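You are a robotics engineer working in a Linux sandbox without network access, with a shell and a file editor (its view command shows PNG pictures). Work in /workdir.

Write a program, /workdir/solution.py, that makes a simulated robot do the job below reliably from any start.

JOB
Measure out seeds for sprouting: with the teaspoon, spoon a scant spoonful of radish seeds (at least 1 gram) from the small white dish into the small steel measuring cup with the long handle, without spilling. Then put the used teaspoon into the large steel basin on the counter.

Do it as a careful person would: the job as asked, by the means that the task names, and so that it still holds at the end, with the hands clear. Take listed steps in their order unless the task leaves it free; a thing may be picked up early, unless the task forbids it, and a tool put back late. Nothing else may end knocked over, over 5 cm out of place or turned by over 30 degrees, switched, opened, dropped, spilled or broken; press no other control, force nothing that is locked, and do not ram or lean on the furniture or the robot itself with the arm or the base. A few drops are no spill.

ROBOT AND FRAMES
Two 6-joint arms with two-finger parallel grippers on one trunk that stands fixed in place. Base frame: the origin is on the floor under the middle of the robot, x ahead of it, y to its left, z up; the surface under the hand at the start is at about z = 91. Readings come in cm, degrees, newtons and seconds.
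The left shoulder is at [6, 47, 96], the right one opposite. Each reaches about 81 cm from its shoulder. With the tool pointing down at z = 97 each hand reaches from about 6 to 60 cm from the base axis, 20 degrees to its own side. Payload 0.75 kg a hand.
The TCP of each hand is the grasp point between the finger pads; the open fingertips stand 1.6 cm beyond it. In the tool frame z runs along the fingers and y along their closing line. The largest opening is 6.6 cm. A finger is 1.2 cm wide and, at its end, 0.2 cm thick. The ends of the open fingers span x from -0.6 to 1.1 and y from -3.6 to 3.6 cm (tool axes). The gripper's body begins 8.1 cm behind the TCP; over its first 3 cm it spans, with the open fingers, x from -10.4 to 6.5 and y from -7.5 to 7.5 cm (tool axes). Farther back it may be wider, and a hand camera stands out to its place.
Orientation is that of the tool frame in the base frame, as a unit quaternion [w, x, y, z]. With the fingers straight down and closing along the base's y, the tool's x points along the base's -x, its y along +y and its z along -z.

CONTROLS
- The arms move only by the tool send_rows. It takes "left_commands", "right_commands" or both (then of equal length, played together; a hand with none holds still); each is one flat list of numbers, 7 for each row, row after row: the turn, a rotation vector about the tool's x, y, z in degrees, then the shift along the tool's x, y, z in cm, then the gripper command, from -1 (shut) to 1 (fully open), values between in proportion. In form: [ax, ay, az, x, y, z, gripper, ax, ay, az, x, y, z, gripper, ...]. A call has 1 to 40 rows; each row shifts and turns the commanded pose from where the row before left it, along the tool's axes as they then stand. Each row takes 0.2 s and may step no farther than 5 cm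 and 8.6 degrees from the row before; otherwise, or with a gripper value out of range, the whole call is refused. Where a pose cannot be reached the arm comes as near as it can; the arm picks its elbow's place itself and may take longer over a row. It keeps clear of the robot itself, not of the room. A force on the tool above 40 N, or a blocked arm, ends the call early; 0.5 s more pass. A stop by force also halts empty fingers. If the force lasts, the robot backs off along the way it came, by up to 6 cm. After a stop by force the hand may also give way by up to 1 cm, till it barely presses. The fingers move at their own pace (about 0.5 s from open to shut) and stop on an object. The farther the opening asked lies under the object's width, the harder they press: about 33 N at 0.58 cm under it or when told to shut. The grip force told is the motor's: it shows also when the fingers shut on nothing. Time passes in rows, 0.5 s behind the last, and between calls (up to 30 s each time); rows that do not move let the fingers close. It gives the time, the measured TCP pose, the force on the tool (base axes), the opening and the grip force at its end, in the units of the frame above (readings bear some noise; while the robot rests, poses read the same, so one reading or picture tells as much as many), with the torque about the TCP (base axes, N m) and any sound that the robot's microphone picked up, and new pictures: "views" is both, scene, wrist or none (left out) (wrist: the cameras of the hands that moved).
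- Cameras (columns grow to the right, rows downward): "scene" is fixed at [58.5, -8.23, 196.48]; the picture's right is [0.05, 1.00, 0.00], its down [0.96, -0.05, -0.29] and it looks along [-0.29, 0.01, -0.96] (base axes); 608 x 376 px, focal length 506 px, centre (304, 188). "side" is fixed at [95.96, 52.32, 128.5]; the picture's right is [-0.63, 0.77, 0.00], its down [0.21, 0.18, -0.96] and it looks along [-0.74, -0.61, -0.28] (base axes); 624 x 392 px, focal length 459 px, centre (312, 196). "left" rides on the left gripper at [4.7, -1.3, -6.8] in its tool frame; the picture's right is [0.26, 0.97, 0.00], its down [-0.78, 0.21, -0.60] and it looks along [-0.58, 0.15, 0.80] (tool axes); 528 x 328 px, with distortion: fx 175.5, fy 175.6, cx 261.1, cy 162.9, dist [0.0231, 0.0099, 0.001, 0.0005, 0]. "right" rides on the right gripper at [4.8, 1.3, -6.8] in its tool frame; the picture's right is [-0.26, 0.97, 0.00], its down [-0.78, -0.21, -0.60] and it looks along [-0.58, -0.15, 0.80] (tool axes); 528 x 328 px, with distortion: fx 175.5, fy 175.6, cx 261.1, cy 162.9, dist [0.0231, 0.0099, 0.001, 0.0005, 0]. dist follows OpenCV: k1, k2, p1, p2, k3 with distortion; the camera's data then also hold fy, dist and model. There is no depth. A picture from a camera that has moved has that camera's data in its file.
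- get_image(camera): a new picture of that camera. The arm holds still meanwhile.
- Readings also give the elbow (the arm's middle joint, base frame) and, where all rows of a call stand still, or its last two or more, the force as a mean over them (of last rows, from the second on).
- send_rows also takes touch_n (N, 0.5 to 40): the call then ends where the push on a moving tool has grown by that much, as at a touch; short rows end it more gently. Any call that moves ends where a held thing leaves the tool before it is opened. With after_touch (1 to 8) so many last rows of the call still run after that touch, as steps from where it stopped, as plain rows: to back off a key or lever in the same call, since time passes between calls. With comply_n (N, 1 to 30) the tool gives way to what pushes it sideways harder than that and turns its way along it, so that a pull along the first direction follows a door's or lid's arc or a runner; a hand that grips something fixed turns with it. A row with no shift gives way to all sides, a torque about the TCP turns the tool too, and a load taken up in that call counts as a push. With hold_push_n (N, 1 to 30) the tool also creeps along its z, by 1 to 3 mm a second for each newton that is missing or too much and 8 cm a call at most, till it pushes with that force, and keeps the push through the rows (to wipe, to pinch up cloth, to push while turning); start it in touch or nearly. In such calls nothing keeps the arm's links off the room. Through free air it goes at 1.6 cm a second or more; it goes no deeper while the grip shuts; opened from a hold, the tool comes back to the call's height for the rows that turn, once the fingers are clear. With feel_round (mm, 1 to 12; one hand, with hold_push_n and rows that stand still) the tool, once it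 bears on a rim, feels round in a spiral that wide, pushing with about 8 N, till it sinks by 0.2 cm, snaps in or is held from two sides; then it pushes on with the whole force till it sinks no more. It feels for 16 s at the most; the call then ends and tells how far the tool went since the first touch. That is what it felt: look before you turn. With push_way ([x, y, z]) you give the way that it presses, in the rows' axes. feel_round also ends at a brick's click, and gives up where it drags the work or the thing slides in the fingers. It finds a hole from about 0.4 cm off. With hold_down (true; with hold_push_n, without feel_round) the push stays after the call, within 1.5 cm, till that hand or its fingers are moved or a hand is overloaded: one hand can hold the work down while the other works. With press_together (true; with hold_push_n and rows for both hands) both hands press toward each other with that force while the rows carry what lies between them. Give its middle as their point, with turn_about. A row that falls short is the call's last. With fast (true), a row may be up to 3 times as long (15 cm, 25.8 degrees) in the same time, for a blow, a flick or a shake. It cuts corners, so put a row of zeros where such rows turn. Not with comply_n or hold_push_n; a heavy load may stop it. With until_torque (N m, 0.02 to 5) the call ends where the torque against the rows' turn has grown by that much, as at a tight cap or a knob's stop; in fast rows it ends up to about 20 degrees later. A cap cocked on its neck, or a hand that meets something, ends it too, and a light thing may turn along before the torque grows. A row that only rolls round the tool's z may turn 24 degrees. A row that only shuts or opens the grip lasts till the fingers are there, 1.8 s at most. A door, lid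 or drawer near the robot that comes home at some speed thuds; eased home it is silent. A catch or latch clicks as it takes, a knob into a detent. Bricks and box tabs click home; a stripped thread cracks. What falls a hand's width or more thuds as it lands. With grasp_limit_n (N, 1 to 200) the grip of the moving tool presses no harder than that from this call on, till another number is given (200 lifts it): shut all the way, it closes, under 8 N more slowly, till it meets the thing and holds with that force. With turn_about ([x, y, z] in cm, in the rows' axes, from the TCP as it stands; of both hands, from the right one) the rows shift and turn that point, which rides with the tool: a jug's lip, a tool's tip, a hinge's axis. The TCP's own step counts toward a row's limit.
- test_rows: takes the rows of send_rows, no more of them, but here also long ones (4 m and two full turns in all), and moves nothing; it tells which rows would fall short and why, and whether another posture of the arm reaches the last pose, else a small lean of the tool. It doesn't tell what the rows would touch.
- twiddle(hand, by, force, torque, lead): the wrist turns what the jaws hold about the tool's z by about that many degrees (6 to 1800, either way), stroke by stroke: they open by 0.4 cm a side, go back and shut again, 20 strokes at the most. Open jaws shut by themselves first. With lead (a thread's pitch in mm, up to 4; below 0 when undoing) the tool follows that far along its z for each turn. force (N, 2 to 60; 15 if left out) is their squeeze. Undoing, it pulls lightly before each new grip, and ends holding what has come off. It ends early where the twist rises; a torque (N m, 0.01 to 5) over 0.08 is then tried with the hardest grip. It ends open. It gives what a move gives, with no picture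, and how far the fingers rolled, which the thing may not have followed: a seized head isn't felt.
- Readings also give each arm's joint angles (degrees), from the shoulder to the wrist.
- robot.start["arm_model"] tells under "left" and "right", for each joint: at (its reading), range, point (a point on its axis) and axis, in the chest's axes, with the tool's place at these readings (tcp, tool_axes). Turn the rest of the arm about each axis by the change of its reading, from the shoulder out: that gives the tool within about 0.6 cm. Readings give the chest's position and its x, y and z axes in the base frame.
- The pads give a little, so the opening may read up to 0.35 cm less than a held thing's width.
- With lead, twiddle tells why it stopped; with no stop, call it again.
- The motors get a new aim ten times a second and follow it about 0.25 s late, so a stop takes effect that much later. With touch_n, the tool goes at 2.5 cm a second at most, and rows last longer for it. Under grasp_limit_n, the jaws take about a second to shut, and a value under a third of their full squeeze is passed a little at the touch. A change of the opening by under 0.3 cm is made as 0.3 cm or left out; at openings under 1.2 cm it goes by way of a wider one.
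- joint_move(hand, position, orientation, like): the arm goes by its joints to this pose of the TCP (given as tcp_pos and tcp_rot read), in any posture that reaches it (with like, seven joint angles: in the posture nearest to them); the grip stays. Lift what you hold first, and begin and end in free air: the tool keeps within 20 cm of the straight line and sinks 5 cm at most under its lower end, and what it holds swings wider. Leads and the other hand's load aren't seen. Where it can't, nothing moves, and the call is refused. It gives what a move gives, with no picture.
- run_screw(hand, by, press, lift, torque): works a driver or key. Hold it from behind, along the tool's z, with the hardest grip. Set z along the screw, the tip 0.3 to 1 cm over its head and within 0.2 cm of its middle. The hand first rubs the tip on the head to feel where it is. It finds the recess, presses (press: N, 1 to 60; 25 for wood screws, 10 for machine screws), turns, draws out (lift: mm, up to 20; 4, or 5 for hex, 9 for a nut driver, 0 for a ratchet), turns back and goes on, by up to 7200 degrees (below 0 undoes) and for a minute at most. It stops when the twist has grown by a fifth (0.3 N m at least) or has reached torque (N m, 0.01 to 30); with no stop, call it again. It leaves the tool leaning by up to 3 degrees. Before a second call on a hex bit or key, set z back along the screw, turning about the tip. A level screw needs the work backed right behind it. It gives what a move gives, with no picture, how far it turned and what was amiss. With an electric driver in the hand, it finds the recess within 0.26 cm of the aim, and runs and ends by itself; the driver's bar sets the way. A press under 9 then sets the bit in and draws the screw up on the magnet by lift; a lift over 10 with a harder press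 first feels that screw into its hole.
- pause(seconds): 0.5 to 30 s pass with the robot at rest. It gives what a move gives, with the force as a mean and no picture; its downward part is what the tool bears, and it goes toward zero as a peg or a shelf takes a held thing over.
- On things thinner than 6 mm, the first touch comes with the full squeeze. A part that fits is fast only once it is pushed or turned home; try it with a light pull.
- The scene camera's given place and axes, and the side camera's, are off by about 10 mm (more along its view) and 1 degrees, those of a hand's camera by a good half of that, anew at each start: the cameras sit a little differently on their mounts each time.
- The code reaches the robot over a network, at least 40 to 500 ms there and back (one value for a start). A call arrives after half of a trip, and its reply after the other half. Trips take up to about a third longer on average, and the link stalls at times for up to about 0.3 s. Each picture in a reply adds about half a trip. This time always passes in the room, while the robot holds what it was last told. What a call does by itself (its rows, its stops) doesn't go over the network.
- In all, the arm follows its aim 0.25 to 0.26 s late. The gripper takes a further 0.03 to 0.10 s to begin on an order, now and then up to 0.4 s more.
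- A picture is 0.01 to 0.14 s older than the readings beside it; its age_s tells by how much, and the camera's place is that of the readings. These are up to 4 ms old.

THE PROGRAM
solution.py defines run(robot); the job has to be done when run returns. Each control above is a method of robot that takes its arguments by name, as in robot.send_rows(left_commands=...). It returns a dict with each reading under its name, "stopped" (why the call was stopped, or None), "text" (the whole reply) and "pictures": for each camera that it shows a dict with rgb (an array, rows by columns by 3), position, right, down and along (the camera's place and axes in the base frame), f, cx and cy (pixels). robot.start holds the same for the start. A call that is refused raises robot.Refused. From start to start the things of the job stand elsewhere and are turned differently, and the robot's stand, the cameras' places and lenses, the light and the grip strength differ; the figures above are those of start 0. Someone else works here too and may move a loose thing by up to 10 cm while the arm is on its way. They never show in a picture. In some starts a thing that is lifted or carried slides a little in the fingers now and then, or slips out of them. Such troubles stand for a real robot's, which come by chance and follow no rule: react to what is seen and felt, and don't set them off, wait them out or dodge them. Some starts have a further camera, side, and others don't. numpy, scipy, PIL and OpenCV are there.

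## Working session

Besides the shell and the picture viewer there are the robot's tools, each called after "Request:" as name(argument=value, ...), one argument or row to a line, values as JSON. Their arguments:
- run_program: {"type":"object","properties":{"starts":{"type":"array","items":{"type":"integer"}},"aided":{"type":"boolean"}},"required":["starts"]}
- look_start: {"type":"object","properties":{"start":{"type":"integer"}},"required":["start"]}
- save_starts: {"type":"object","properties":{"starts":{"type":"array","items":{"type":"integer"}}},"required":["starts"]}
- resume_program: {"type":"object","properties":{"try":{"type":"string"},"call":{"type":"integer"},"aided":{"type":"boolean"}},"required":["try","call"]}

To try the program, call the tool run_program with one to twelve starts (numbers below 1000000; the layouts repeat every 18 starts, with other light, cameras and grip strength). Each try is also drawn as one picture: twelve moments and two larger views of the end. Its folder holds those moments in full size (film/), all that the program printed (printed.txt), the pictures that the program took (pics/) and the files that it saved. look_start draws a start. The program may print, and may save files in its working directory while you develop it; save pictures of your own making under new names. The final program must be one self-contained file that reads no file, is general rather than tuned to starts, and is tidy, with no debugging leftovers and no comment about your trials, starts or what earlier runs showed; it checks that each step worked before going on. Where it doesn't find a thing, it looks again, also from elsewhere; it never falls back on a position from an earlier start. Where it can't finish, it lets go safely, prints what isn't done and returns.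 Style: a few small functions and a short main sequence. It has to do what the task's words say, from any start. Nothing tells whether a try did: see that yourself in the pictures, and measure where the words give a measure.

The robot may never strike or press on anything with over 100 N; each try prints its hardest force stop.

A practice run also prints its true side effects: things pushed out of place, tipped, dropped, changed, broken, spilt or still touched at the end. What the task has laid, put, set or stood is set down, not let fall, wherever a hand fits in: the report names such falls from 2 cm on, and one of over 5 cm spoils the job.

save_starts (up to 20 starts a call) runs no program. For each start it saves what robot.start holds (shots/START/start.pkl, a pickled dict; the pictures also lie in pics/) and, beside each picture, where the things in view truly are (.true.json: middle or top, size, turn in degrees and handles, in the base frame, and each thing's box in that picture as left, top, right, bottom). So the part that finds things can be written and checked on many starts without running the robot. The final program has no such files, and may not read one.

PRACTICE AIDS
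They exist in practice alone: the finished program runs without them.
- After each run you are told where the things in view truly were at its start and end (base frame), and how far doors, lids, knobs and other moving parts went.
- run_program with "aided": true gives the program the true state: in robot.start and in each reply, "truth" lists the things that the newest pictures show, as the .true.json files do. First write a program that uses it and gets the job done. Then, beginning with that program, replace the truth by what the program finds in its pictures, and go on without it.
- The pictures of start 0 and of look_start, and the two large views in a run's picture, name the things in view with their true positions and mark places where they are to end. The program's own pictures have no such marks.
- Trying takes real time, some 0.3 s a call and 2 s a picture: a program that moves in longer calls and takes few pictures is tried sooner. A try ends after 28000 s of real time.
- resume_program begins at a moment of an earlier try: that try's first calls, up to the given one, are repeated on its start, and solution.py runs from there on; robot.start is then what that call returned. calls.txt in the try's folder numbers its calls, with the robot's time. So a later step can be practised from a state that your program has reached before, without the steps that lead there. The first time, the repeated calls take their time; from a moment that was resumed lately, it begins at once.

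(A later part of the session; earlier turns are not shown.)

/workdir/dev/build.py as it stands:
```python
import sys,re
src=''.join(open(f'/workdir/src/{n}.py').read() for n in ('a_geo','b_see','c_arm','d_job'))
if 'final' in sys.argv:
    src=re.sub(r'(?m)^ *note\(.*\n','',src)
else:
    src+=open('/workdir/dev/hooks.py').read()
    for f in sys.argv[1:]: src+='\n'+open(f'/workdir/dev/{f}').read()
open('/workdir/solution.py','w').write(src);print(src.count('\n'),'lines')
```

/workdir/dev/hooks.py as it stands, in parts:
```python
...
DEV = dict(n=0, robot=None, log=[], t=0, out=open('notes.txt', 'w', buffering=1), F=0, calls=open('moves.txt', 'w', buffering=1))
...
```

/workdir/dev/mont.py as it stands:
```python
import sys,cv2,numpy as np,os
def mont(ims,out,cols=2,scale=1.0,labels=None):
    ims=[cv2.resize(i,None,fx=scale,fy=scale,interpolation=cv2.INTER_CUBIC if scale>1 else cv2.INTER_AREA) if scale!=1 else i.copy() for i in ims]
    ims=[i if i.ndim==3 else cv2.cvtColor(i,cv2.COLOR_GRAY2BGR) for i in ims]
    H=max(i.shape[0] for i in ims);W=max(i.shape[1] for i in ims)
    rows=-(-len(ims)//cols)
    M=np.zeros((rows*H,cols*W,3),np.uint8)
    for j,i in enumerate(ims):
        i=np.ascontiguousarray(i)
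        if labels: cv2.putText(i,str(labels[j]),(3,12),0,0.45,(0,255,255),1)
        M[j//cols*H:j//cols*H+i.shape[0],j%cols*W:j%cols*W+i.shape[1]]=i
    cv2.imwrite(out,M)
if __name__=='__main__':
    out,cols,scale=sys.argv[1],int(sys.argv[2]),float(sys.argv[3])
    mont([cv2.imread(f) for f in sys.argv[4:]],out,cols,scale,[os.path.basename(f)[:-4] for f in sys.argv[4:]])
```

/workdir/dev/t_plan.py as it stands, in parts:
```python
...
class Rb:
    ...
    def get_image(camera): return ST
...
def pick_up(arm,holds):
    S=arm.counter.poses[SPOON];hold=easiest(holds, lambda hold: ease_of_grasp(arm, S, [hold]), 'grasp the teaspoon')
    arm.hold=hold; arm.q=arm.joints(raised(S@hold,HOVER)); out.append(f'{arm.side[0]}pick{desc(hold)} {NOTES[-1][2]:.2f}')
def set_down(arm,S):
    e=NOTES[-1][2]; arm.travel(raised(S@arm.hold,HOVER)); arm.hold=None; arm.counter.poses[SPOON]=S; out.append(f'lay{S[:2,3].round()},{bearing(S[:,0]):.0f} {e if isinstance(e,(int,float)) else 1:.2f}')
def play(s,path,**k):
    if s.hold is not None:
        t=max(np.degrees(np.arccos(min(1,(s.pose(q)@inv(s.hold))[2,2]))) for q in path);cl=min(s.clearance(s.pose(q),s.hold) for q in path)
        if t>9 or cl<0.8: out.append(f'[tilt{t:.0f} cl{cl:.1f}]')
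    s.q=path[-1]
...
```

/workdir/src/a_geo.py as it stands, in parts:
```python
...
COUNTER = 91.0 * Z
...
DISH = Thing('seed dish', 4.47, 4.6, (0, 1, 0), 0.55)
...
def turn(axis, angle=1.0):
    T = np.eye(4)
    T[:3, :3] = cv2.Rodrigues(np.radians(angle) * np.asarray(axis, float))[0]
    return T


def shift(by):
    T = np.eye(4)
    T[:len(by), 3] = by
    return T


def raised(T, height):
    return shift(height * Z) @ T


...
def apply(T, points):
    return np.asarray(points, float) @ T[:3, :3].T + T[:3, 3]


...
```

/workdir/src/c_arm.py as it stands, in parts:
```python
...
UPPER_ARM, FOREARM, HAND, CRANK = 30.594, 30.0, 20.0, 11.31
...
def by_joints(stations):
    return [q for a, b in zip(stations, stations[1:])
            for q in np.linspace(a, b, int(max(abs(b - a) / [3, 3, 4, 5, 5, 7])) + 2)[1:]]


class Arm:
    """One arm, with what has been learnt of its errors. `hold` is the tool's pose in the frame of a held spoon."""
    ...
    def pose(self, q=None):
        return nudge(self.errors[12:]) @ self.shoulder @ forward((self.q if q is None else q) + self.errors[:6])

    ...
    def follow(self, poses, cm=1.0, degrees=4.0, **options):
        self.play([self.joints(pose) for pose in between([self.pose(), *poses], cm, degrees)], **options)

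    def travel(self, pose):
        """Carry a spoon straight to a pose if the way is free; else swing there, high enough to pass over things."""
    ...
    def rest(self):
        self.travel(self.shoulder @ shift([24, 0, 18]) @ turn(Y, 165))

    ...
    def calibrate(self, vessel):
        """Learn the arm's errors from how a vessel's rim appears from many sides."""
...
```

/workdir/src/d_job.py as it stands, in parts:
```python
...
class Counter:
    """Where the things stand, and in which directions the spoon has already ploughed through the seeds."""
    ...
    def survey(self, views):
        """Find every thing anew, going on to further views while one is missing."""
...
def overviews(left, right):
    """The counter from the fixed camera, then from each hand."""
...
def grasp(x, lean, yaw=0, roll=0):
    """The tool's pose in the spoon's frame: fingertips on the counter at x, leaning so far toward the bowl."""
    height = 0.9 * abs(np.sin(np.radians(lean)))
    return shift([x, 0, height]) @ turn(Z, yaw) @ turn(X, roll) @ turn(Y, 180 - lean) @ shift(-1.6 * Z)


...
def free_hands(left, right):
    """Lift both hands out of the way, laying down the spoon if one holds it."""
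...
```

Request:
run_program(
  starts=[2,0],
  aided=true,
)

```text
start 2: the program ran to its end; ended at 129 s after 112 calls; force stops 0; side effects: none; picture: runs/032_start2/film.png
truly, at the start (base frame, cm): teaspoon middle [37.1, 17.4, 91.7], turned -42.0 degrees; radish seed dish middle [51.2, 21.7, 93.3], turned 166.0 degrees; measuring cup middle [57.2, 33.0, 93.6], turned 0.0 degrees; basin top [49.0, -13.0, 91.4], turned -90.0 degrees; kitchen scale tare button middle [61.8, -42.1, 92.9], slid to -0.0 (shut 0.0, open 0.2); steel basin middle [49.0, -13.0, 95.4], turned -90.0 degrees
truly, at the end (base frame, cm): teaspoon middle [37.1, 17.4, 91.7], turned -42.0 degrees; radish seed dish middle [51.2, 21.7, 93.3], turned 166.0 degrees; measuring cup middle [57.2, 33.0, 93.6], turned 0.0 degrees; basin top [49.0, -13.0, 91.4], turned -90.0 degrees; kitchen scale tare button middle [61.8, -42.1, 92.9], slid to -0.0 (shut 0.0, open 0.2); steel basin middle [49.0, -13.0, 95.4], turned -90.0 degrees
truly, parts that move: kitchen scale tare button slides from 0 (shut) to 2 (open) mm: -0 at the start, -0 to -0 on the way, -0 at the end; seed cupboard drawer slides from 0 (shut) to 475 (open) mm: 0 at the start, 0 to 0 on the way, 0 at the end

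start 0: the program ran to its end; ended at 141 s after 112 calls; force stops 0; side effects: none; picture: runs/032_start0/film.png
truly, at the start (base frame, cm): teaspoon middle [30.3, 8.4, 91.7], turned 60.0 degrees; radish seed dish middle [43.9, 13.3, 93.3], turned -117.0 degrees; measuring cup middle [52.2, 28.0, 93.6], turned 0.0 degrees; basin top [44.4, -14.9, 91.4], turned 1.0 degrees; kitchen scale tare button middle [56.8, -47.1, 92.9], slid to -0.0 (shut 0.0, open 0.2); steel basin middle [44.4, -14.9, 95.4], turned 1.0 degrees; kitchen scale middle [65.0, -41.0, 91.9], turned -86.0 degrees; seed cupboard drawer middle [47.8, -31.4, 78.0], slid to 0.0 (shut 0.0, open 47.5)
truly, at the end (base frame, cm): teaspoon middle [30.3, 8.4, 91.7], turned 60.0 degrees; radish seed dish middle [43.9, 13.3, 93.3], turned -117.0 degrees; measuring cup middle [52.2, 28.0, 93.6], turned 0.0 degrees; basin top [44.4, -14.9, 91.4], turned 1.0 degrees; kitchen scale tare button middle [56.8, -47.1, 92.9], slid to -0.0 (shut 0.0, open 0.2); steel basin middle [44.4, -14.9, 95.4], turned 1.0 degrees; kitchen scale middle [65.0, -41.0, 91.9], turned -86.0 degrees
truly, parts that move: kitchen scale tare button slides from 0 (shut) to 2 (open) mm: -0 at the start, -0 to -0 on the way, -0 at the end; seed cupboard drawer slides from 0 (shut) to 475 (open) mm: 0 at the start, 0 to 0 on the way, 0 at the end
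```

```bash
cd /workdir && for s in 2 0; do for a in r l; do grep " $a " runs/032_start$s/moves.txt | awk '{printf "%d:%s%s ", $7, $23, ($24?"!":""); if (NR%27==0) print ""} END {print ""}'; done; done; sed -n 10,24p runs/032_start2/moves.txt
```

```text
89:17 89:16 90:20 75:22 73:21 74:22 62:24 62:18 61:9 51:30 53:9 51:10 44:33 43:32 43:18 36:36 37:10 34:8 31:37 30:11 28:8 40:37 44:37 52:33 62:23 74:22 89:20 
90:19 89:17 90:19 75:20 74:20 74:19 62:24 62:22 61:7 51:30 51:8 51:8 44:27 44:16 44:7 36:25 36:9 38:36 30:36 29:4 29:35 39:36 44:36 51:33 61:29 74:20 90:19 
104:14 
89:18 90:7 90:6 75:19 74:10 74:20 62:22 62:22 61:9 52:26 52:24 50:8 44:29 43:10 44:20 36:32 36:9 38:15 31:32 30:9 29:9 36:36 42:34 52:30 62:27 74:20 90:18 
90:12 89:14 89:7 75:19 74:9 75:19 62:24 61:22 62:22 52:27 50:20 52:23 44:30 44:23 43:10 37:32 37:9 34:8 29:32 33:9 31:9 37:35 44:33 51:29 62:25 75:18 90:18 
104:13 
89:5 90:6 90:9 75:19 74:14 75:20 61:21 61:5 62:16 51:27 52:6 51:7 43:29 43:8 43:28 37:32 37:14 37:15 31:30 29:28 30:34 36:35 43:35 51:30 62:26 75:19 90:18 
90:7 89:15 90:17 74:18 74:16 75:19 61:22 62:8 61:7 52:25 51:22 51:24 44:29 42:26 45:29 37:31 35:8 37:32 29:31 30:8 31:28 37:35 44:33 52:28 62:21 74:19 89:18 
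104:13 
90:17 90:14 89:7 74:18 74:6 75:9 61:21 61:5 62:13 51:26 51:7 51:22 43:27 44:19 42:7 37:30 36:24 37:22 31:31 29:28 31:10 36:35 45:32 51:29 61:25 74:18 90:17 
89:14 89:5 90:14 75:17 74:16 75:19 61:20 62:7 61:8 51:24 51:9 51:14 43:26 43:16 45:28 35:29 37:6 36:17 32:29 31:14 27:24 38:31 43:31 51:28 62:23 75:18 89:15 
104:14 
14.3 r 3 59.9 24.5 0.0 51.2 0.0 74.3 -0.1 | -11.7 -23.2 -14.2 | 0.35 -0.1 0.08 | 6.6 0.1 F 30 
15.1 r 1 60.0 26.8 0.0 53.1 0.0 69.9 -0.2 | 3.9 4.1 7.3 | -0.27 0.21 0.0 | 6.6 0.1 F 9 
16.0 r 2 60.1 25.4 0.0 51.4 0.0 73.8 -0.2 | -0.6 -1.5 -9.8 | 0.23 -0.28 -0.05 | 6.6 0.1 F 10 
17.0 r 2 60.1 27.5 0.0 44.7 -0.1 77.1 0.2 | -14.6 -25.0 -14.8 | 0.32 -0.09 0.06 | 6.6 0.0 F 33 
18.0 r 2 59.9 31.5 0.0 43.7 0.1 74.6 -0.4 | -14.6 -25.2 -14.1 | 0.04 -0.04 -0.03 | 6.6 0.0 F 32 
18.8 r 1 60.1 29.5 0.0 43.3 -0.3 78.0 0.2 | 9.2 15.2 2.8 | 0.27 -0.02 0.04 | 6.6 0.0 F 18 
19.8 r 2 60.1 31.7 0.0 36.3 0.0 81.8 0.2 | -15.8 -27.0 -17.3 | 0.23 -0.24 -0.02 | 6.6 0.1 F 36 
20.8 r 2 59.9 34.7 0.0 37.3 0.0 77.7 -0.1 | 2.6 4.9 8.1 | -0.32 0.18 -0.05 | 6.6 0.1 F 10 
21.8 r 2 59.8 33.8 0.0 34.2 0.1 82.7 -0.4 | 3.3 5.4 -5.5 | 0.23 -0.11 -0.04 | 6.6 0.1 F 8 
22.7 r 1 59.9 34.3 0.0 31.3 0.2 84.1 -0.1 | -15.8 -28.3 -17.7 | 0.27 -0.19 0.03 | 6.6 0.0 F 37 
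23.7 r 2 60.0 37.3 0.0 30.9 0.2 80.9 -0.1 | 2.9 5.3 9.2 | -0.24 0.24 0.03 | 6.6 0.0 F 11 
24.5 r 1 60.0 37.3 0.0 28.3 -0.4 85.6 0.3 | 4.3 4.8 -3.9 | 0.3 -0.05 0.03 | 6.6 0.1 F 8 
25.7 r 3 60.1 30.4 0.0 40.4 -0.3 79.7 0.0 | 17.2 29.7 15.1 | -0.37 0.09 -0.1 | 6.6 0.1 F 37 
26.4 r 1 60.1 28.3 0.0 44.2 0.2 77.2 -0.4 | 15.8 30.3 15.2 | -0.33 0.09 -0.07 | 6.6 0.1 F 37 
27.4 r 2 60.0 24.3 0.0 52.0 0.2 73.7 0.2 | 15.1 26.1 13.1 | -0.23 0.24 0.05 | 6.6 0.0 F 33 
```

```bash
cd /workdir && cat > dev/x_f.py <<'EOF'
def _run(robot):
    c = Counter(robot)
    for side, q1 in (('left', -78), ('right', 76)):
        A = Arm(robot, side, c)
        def Q(q3, lean, up):
            b = q3 - CRANK; q2 = 90 - up - b / 2 - CRANK
            return np.array([q1, q2, q3, 0, 180 - lean - q2 - q3, 0])
        A.play(by_joints([A.q, Q(90, 35, 35)]))
        for q3 in (75, 64, 58, 52, 46, 40, 34, 40, 46, 52, 58, 64, 40, 64):
            try: A.play(by_joints([A.q, Q(q3, 35, 19)]))
            except Trouble: pass
        try: A.play(by_joints([A.q, A.q + [0, -20, -3, 0, 0, 0]])); A.rest()
        except Trouble: pass
EOF
python3 dev/build.py x_f.py
```

```text
822 lines
```

Request:
run_program(
  starts=[2,3,14,20,21],
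  aided=true,
)

```text
start 2: the program ran to its end; ended at 60 s after 36 calls; force stops 1, the hardest at 40 N; side effects: none; picture: runs/033_start2/film.png
truly, at the start (base frame, cm): teaspoon middle [37.1, 17.4, 91.7], turned -42.0 degrees; radish seed dish middle [51.2, 21.7, 93.3], turned 166.0 degrees; measuring cup middle [57.2, 33.0, 93.6], turned 0.0 degrees; basin top [49.0, -13.0, 91.4], turned -90.0 degrees; kitchen scale tare button middle [61.8, -42.1, 92.9], slid to -0.0 (shut 0.0, open 0.2); steel basin middle [49.0, -13.0, 95.4], turned -90.0 degrees
truly, at the end (base frame, cm): teaspoon middle [37.1, 17.4, 91.7], turned -42.0 degrees; radish seed dish middle [51.2, 21.7, 93.3], turned 166.0 degrees; measuring cup middle [57.2, 33.0, 93.6], turned 0.0 degrees; basin top [49.0, -13.0, 91.4], turned -90.0 degrees; kitchen scale tare button middle [61.8, -42.1, 92.9], slid to -0.0 (shut 0.0, open 0.2); steel basin middle [49.0, -13.0, 95.4], turned -90.0 degrees
truly, parts that move: kitchen scale tare button slides from 0 (shut) to 2 (open) mm: -0 at the start, -0 to -0 on the way, -0 at the end; seed cupboard drawer slides from 0 (shut) to 475 (open) mm: 0 at the start, 0 to 0 on the way, 0 at the end

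start 3: the program ran to its end; ended at 70 s after 36 calls; force stops 0; side effects: none; picture: runs/033_start3/film.png
truly, at the start (base frame, cm): teaspoon middle [42.4, 1.5, 91.7], turned -31.0 degrees; radish seed dish middle [52.3, 15.3, 93.3], turned -174.0 degrees; measuring cup middle [57.2, 28.0, 93.6], turned 0.0 degrees; basin top [49.0, -18.0, 91.4], turned -90.0 degrees; kitchen scale tare button middle [61.8, -47.1, 92.9], slid to -0.0 (shut 0.0, open 0.2); steel basin middle [49.0, -18.0, 95.4], turned -90.0 degrees
truly, at the end (base frame, cm): teaspoon middle [42.4, 1.5, 91.7], turned -31.0 degrees; radish seed dish middle [52.3, 15.3, 93.3], turned -174.0 degrees; measuring cup middle [57.2, 28.0, 93.6], turned 0.0 degrees; basin top [49.0, -18.0, 91.4], turned -90.0 degrees; kitchen scale tare button middle [61.8, -47.1, 92.9], slid to -0.0 (shut 0.0, open 0.2); steel basin middle [49.0, -18.0, 95.4], turned -90.0 degrees
truly, parts that move: kitchen scale tare button slides from 0 (shut) to 2 (open) mm: -0 at the start, -0 to -0 on the way, -0 at the end; seed cupboard drawer slides from 0 (shut) to 475 (open) mm: 0 at the start, 0 to 0 on the way, 0 at the end

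start 14: the program ran to its end; ended at 70 s after 36 calls; force stops 1, the hardest at 40 N; side effects: none; picture: runs/033_start14/film.png
truly, at the start (base frame, cm): teaspoon middle [42.2, 13.1, 91.7], turned -88.0 degrees; radish seed dish middle [57.2, 13.9, 93.3], turned 171.0 degrees; measuring cup middle [62.2, 33.0, 93.6], turned 0.0 degrees; basin top [46.3, -13.8, 91.4], turned -1.0 degrees; steel basin middle [46.3, -13.8, 95.4], turned -1.0 degrees; kitchen scale tare button middle [66.8, -42.1, 92.9], slid to -0.0 (shut 0.0, open 0.2)
truly, at the end (base frame, cm): teaspoon middle [42.2, 13.1, 91.7], turned -88.0 degrees; radish seed dish middle [57.2, 13.9, 93.3], turned 171.0 degrees; measuring cup middle [62.2, 33.0, 93.6], turned 0.0 degrees; basin top [46.3, -13.8, 91.4], turned -1.0 degrees; steel basin middle [46.3, -13.8, 95.4], turned -1.0 degrees; kitchen scale tare button middle [66.8, -42.1, 92.9], slid to -0.0 (shut 0.0, open 0.2)
truly, parts that move: kitchen scale tare button slides from 0 (shut) to 2 (open) mm: -0 at the start, -0 to -0 on the way, -0 at the end; seed cupboard drawer slides from 0 (shut) to 475 (open) mm: 0 at the start, 0 to 0 on the way, 0 at the end

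start 20: the program ran to its end; ended at 63 s after 36 calls; force stops 2, the hardest at 40 N; side effects: none; picture: runs/033_start20/film.png
truly, at the start (base frame, cm): teaspoon middle [37.1, 17.4, 91.7], turned -42.0 degrees; radish seed dish middle [51.2, 21.7, 93.3], turned 166.0 degrees; measuring cup middle [57.2, 33.0, 93.6], turned 0.0 degrees; basin top [49.0, -13.0, 91.4], turned -90.0 degrees; kitchen scale tare button middle [61.8, -42.1, 92.9], slid to -0.0 (shut 0.0, open 0.2); steel basin middle [49.0, -13.0, 95.4], turned -90.0 degrees
truly, at the end (base frame, cm): teaspoon middle [37.1, 17.4, 91.7], turned -42.0 degrees; radish seed dish middle [51.2, 21.7, 93.3], turned 166.0 degrees; measuring cup middle [57.2, 33.0, 93.6], turned 0.0 degrees; basin top [49.0, -13.0, 91.4], turned -90.0 degrees; kitchen scale tare button middle [61.8, -42.1, 92.9], slid to -0.0 (shut 0.0, open 0.2); steel basin middle [49.0, -13.0, 95.4], turned -90.0 degrees
truly, parts that move: kitchen scale tare button slides from 0 (shut) to 2 (open) mm: -0 at the start, -0 to -0 on the way, -0 at the end; seed cupboard drawer slides from 0 (shut) to 475 (open) mm: 0 at the start, 0 to 0 on the way, 0 at the end

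start 21: the program ran to its end; ended at 60 s after 36 calls; force stops 0; side effects: none; picture: runs/033_start21/film.png
truly, at the start (base frame, cm): teaspoon middle [42.4, 1.5, 91.7], turned -31.0 degrees; radish seed dish middle [52.3, 15.3, 93.3], turned -174.0 degrees; measuring cup middle [57.2, 28.0, 93.6], turned 0.0 degrees; basin top [49.0, -18.0, 91.4], turned -90.0 degrees; kitchen scale tare button middle [61.8, -47.1, 92.9], slid to -0.0 (shut 0.0, open 0.2); steel basin middle [49.0, -18.0, 95.4], turned -90.0 degrees
truly, at the end (base frame, cm): teaspoon middle [42.4, 1.5, 91.7], turned -31.0 degrees; radish seed dish middle [52.3, 15.3, 93.3], turned -174.0 degrees; measuring cup middle [57.2, 28.0, 93.6], turned 0.0 degrees; basin top [49.0, -18.0, 91.4], turned -90.0 degrees; kitchen scale tare button middle [61.8, -47.1, 92.9], slid to -0.0 (shut 0.0, open 0.2); steel basin middle [49.0, -18.0, 95.4], turned -90.0 degrees
truly, parts that move: kitchen scale tare button slides from 0 (shut) to 2 (open) mm: -0 at the start, -0 to -0 on the way, -0 at the end; seed cupboard drawer slides from 0 (shut) to 475 (open) mm: 0 at the start, 0 to 0 on the way, 0 at the end
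```

```bash
cd /workdir && for s in 2 3 14 20 21; do for a in r l; do echo -n "$s $a "; grep " $a " runs/033_start$s/moves.txt | awk '{printf "%d:%s%s ", $7, $23, ($24?"!":"")} END {print ""}'; done; done
```

```text
2 r 89:12 75:22 64:26 58:29 52:31 44:33 39:29 34:37 38:33! 44:38 51:35 58:33 64:30 38:33 64:30 60:10 106:15 
2 l 89:7 75:11 64:23 57:25 51:28 45:31 39:33 33:34 39:36 47:34 51:33 58:30 63:25 37:33 65:26 63:9 104:13 
3 r 90:15 74:12 64:24 58:27 51:30 46:32 39:34 33:36 38:39 46:36 51:34 57:31 63:29 40:34 63:27 60:8 104:13 
3 l 90:6 74:16 63:22 57:24 51:26 45:17 40:31 33:31 38:37 46:32 51:31 57:28 63:27 40:29 63:25 60:8 105:13 
14 r 90:12 74:21 64:26 57:27 52:30 45:33 39:36 33:37 38:35! 44:37 52:34 58:32 64:29 39:36 63:29 61:9 105:14 
14 l 89:19 74:20 64:24 57:26 51:29 45:31 39:33 34:34 39:37 45:35 51:32 57:29 63:27 40:32 63:27 60:9 104:13 
20 r 89:10 74:22 63:25 58:30 51:30 45:33 40:37 34:38 36:13! 40:31! 51:34 57:33 63:30 40:36 63:29 61:7 103:14 
20 l 90:6 74:19 64:23 57:26 51:29 45:32 40:32 34:34 39:37 45:35 52:32 58:29 63:28 39:32 64:27 61:8 104:13 
21 r 90:16 75:19 64:26 57:27 50:30 45:32 39:34 35:34 38:39 46:36 52:33 57:31 63:28 40:34 63:28 59:8 104:13 
21 l 90:17 74:18 63:21 57:25 52:26 45:28 40:30 34:31 39:36 45:33 51:30 58:21 63:26 39:30 64:26 60:6 104:12 
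```

```bash
cd /workdir && cat > dev/x_g.py <<'EOF'
def _run(robot):
    DEV['more'] = False
    c = Counter(robot); L, R = Arm(robot, 'left', c), Arm(robot, 'right', c)
    L.rest(); c.survey(overviews(L, R)); L.calibrate(DISH)
    home = shift([c.front + 9, 18]) @ turn(Z, -60)
    def rel():
        t = {t['name']: t for t in robot.get_image(camera='left')['truth']}['teaspoon']; S = L.pose() @ inv(L.hold)
        return np.r_[apply(inv(S), np.array(t['centre']) - COUNTER), t['tilt'], L.width]
    for n, (x, lean) in enumerate([(0, 0)] + [(-3.5, 40), (-2, 40), (0, 0)] * 4):
        out = ''
        try:
            pick_up(L, [grasp(x, lean)] if n else [grasp(0, l, y) for l in (0, 15, -15, 30, -30) for y in (0, 180)]); t0 = DEV['t']
            r0 = last = rel(); out = f'tilt{r0[3]:.0f} w{r0[4]}'
            L.travel(raised(home @ L.hold, 4))
            for k in range(6):
                r = rel()
                if norm((r - last)[:3]) > 0.35 or abs(r - last)[3] > 2 or abs(r - last)[4] > 0.015: out += f' | {DEV["t"] - t0:.0f}s {(r - r0)[:3].round(1)} tilt{r[3]:.0f} w{r[4]}'; last = r
                L.follow([shift([-3, 7, 5]) @ home @ L.hold, raised(home @ L.hold, 4)])
            set_down(L, home)
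        except Trouble as t:
            out += f' | {DEV["t"] - t0 if out else 0:.0f}s {str(t)[:40]}'
            for _ in range(2):
                with suppress(Trouble): free_hands(L, R); c.survey(overviews(L, R)); break
        print(x, lean, out)
EOF
python3 dev/build.py x_g.py
```

```text
833 lines
```

Request:
run_program(
  starts=[2,7],
  aided=true,
)

```text
start 2: the program ran to its end; ended at 654 s after 362 calls; force stops 0; side effects: none; picture: runs/034_start2/film.png
truly, at the start (base frame, cm): teaspoon middle [37.1, 17.4, 91.7], turned -42.0 degrees; radish seed dish middle [51.2, 21.7, 93.3], turned 166.0 degrees; measuring cup middle [57.2, 33.0, 93.6], turned 0.0 degrees; basin top [49.0, -13.0, 91.4], turned -90.0 degrees; kitchen scale tare button middle [61.8, -42.1, 92.9], slid to -0.0 (shut 0.0, open 0.2); steel basin middle [49.0, -13.0, 95.4], turned -90.0 degrees
truly, at the end (base frame, cm): teaspoon middle [38.0, 19.4, 91.7], turned -59.0 degrees; radish seed dish middle [51.2, 21.7, 93.3], turned 166.0 degrees; measuring cup middle [57.2, 33.0, 93.6], turned 0.0 degrees; basin top [49.0, -13.0, 91.4], turned -90.0 degrees; steel basin middle [49.0, -13.0, 95.4], turned -90.0 degrees; kitchen scale tare button middle [61.8, -42.1, 92.9], slid to -0.0 (shut 0.0, open 0.2); rag middle [71.8, 38.2, 91.5], its own corners [[57.5, 45.9, 91.1], [67.4, 24.5, 91.1], [82.5, 28.9, 92.4], [63.6, 43.1, 91.4]], 61% lying open; mesh lid middle [75.0, 5.0, 91.9], turned -90.0 degrees; radish seed pouch middle [82.0, 26.4, 97.3]
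truly, parts that move: kitchen scale tare button slides from 0 (shut) to 2 (open) mm: -0 at the start, -0 to -0 on the way, -0 at the end; seed cupboard drawer slides from 0 (shut) to 475 (open) mm: 0 at the start, 0 to 0 on the way, 0 at the end; right crockery cupboard door turns from 0 (shut) to 108 (open) degrees: 0 at the start, 0 to 0 on the way, 0 at the end
0 0  | 0s the teaspoon is not where it was
-3.5 40 tilt0 w0.81 | 2s [ 0.1 -0.5 -0. ] tilt1 w0.81 | 22s [-0.2 -0.6 -0.3] tilt4 w0.73
-2 40 tilt1 w0.65 | 9s [-0.3 -0.  -0.1] tilt3 w0.62 | 20s [-0.5  0.1 -0.2] tilt4 w0.6
0 0 tilt2 w0.42 | 12s [-0.2 -0.   0. ] tilt3 w0.29
-3.5 40 tilt0 w0.81 | 9s [-0.1 -0.  -0.2] tilt2 w0.78
-2 40 tilt4 w0.62 | 9s [-0.4 -0.  -0.1] tilt6 w0.6 | 21s [-0.9 -0.  -0.3] tilt9 w0.52
0 0 tilt1 w0.44 | 4s the teaspoon is not in the left hand
-3.5 40 tilt0 w0.81
-2 40 tilt0 w0.65 | 1s [-1.8 -0.  -3.4] tilt2 w0.78 | 2s the teaspoon is not in the left hand
0 0 tilt2 w0.29
-3.5 40 tilt1 w0.81 | 5s [-0.2  0.1 -0.3] tilt4 w0.78
-2 40 tilt1 w0.65 | 1s the teaspoon is not in the left hand
0 0 tilt5 w0.29 | 5s [-0.   0.   0.1] tilt3 w0.26

start 7: the program ran to its end; ended at 762 s after 406 calls; force stops 0; side effects: none; picture: runs/034_start7/film.png
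truly, at the start (base frame, cm): teaspoon middle [39.3, 16.2, 91.7], turned -36.0 degrees; radish seed dish middle [54.0, 23.7, 93.3], turned 5.0 degrees; measuring cup middle [57.2, 38.0, 93.6], turned 0.0 degrees; basin top [51.2, -5.5, 91.4], turned -174.0 degrees; kitchen scale tare button middle [61.8, -37.1, 92.9], slid to -0.0 (shut 0.0, open 0.2)
truly, at the end (base frame, cm): teaspoon middle [38.0, 20.2, 91.7], turned -59.0 degrees; radish seed dish middle [54.0, 23.7, 93.3], turned 5.0 degrees; measuring cup middle [57.2, 38.0, 93.6], turned 0.0 degrees; basin top [51.2, -5.5, 91.4], turned -174.0 degrees; steel basin middle [51.2, -5.5, 95.4], turned -174.0 degrees; mesh lid middle [75.0, 10.0, 91.9], turned -90.0 degrees; kitchen scale tare button middle [61.8, -37.1, 92.9], slid to -0.0 (shut 0.0, open 0.2); rag middle [71.8, 43.2, 91.5], its own corners [[57.5, 50.9, 91.1], [67.4, 29.5, 91.1], [82.5, 33.9, 92.4], [63.6, 48.1, 91.4]], 61% lying open
truly, parts that move: kitchen scale tare button slides from 0 (shut) to 2 (open) mm: -0 at the start, -0 to -0 on the way, -0 at the end; seed cupboard drawer slides from 0 (shut) to 475 (open) mm: 0 at the start, 0 to 0 on the way, 0 at the end; right crockery cupboard door turns from 0 (shut) to 108 (open) degrees: 0 at the start, 0 to 0 on the way, 0 at the end
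0 0 tilt1 w0.45 | 2s [-1.  -0.3 -0.1] tilt0 w0.45 | 6s [-1.1 -0.3 -0.1] tilt2 w0.42
-3.5 40 tilt0 w0.81 | 18s [-0.1  0.  -0.4] tilt5 w0.81
-2 40  | 0s the teaspoon is not in the left hand
0 0 tilt1 w0.43 | 10s [-0.2  0.  -0.1] tilt2 w0.27
-3.5 40 tilt0 w0.81
-2 40 tilt2 w0.65 | 22s [-0.4 -0.  -0.3] tilt6 w0.62
0 0 tilt2 w0.29
-3.5 40 tilt1 w0.83 | 10s [-0.2  0.  -0.4] tilt5 w0.81
-2 40 tilt0 w0.65 | 10s [-0.2  0.  -0.2] tilt3 w0.64 | 14s [-0.4  0.1 -0.3] tilt5 w0.62 | 22s [-0.7 -0.  -0.5] tilt9 w0.61
0 0 tilt1 w0.43
-3.5 40 tilt0 w0.81 | 14s [-0.  -0.  -0.3] tilt5 w0.75
-2 40 tilt0 w0.65 | 14s [-0.1  0.1 -0.1] tilt2 w0.62
0 0 tilt4 w0.42 | 1s [ 0.  0. -0.] tilt3 w0.27
```

```bash
cd /workdir && python3 dev/mont.py pics/m.png 3 0.5 runs/031_start3/v015_lifted.jpg runs/031_start3/v030_lifted.jpg runs/031_start3/v031_above.jpg runs/031_start3/v033_risen.jpg runs/031_start17/v031_lifted.jpg runs/031_start17/v091_lifted.jpg runs/031_start3/v054_spoon.jpg runs/031_start0/v*laid.jpg runs/031_start7/v034_spoon.jpg runs/031_start7/v102_spoon.jpg runs/031_start3/v035*.jpg
```

```text
(no output)
```

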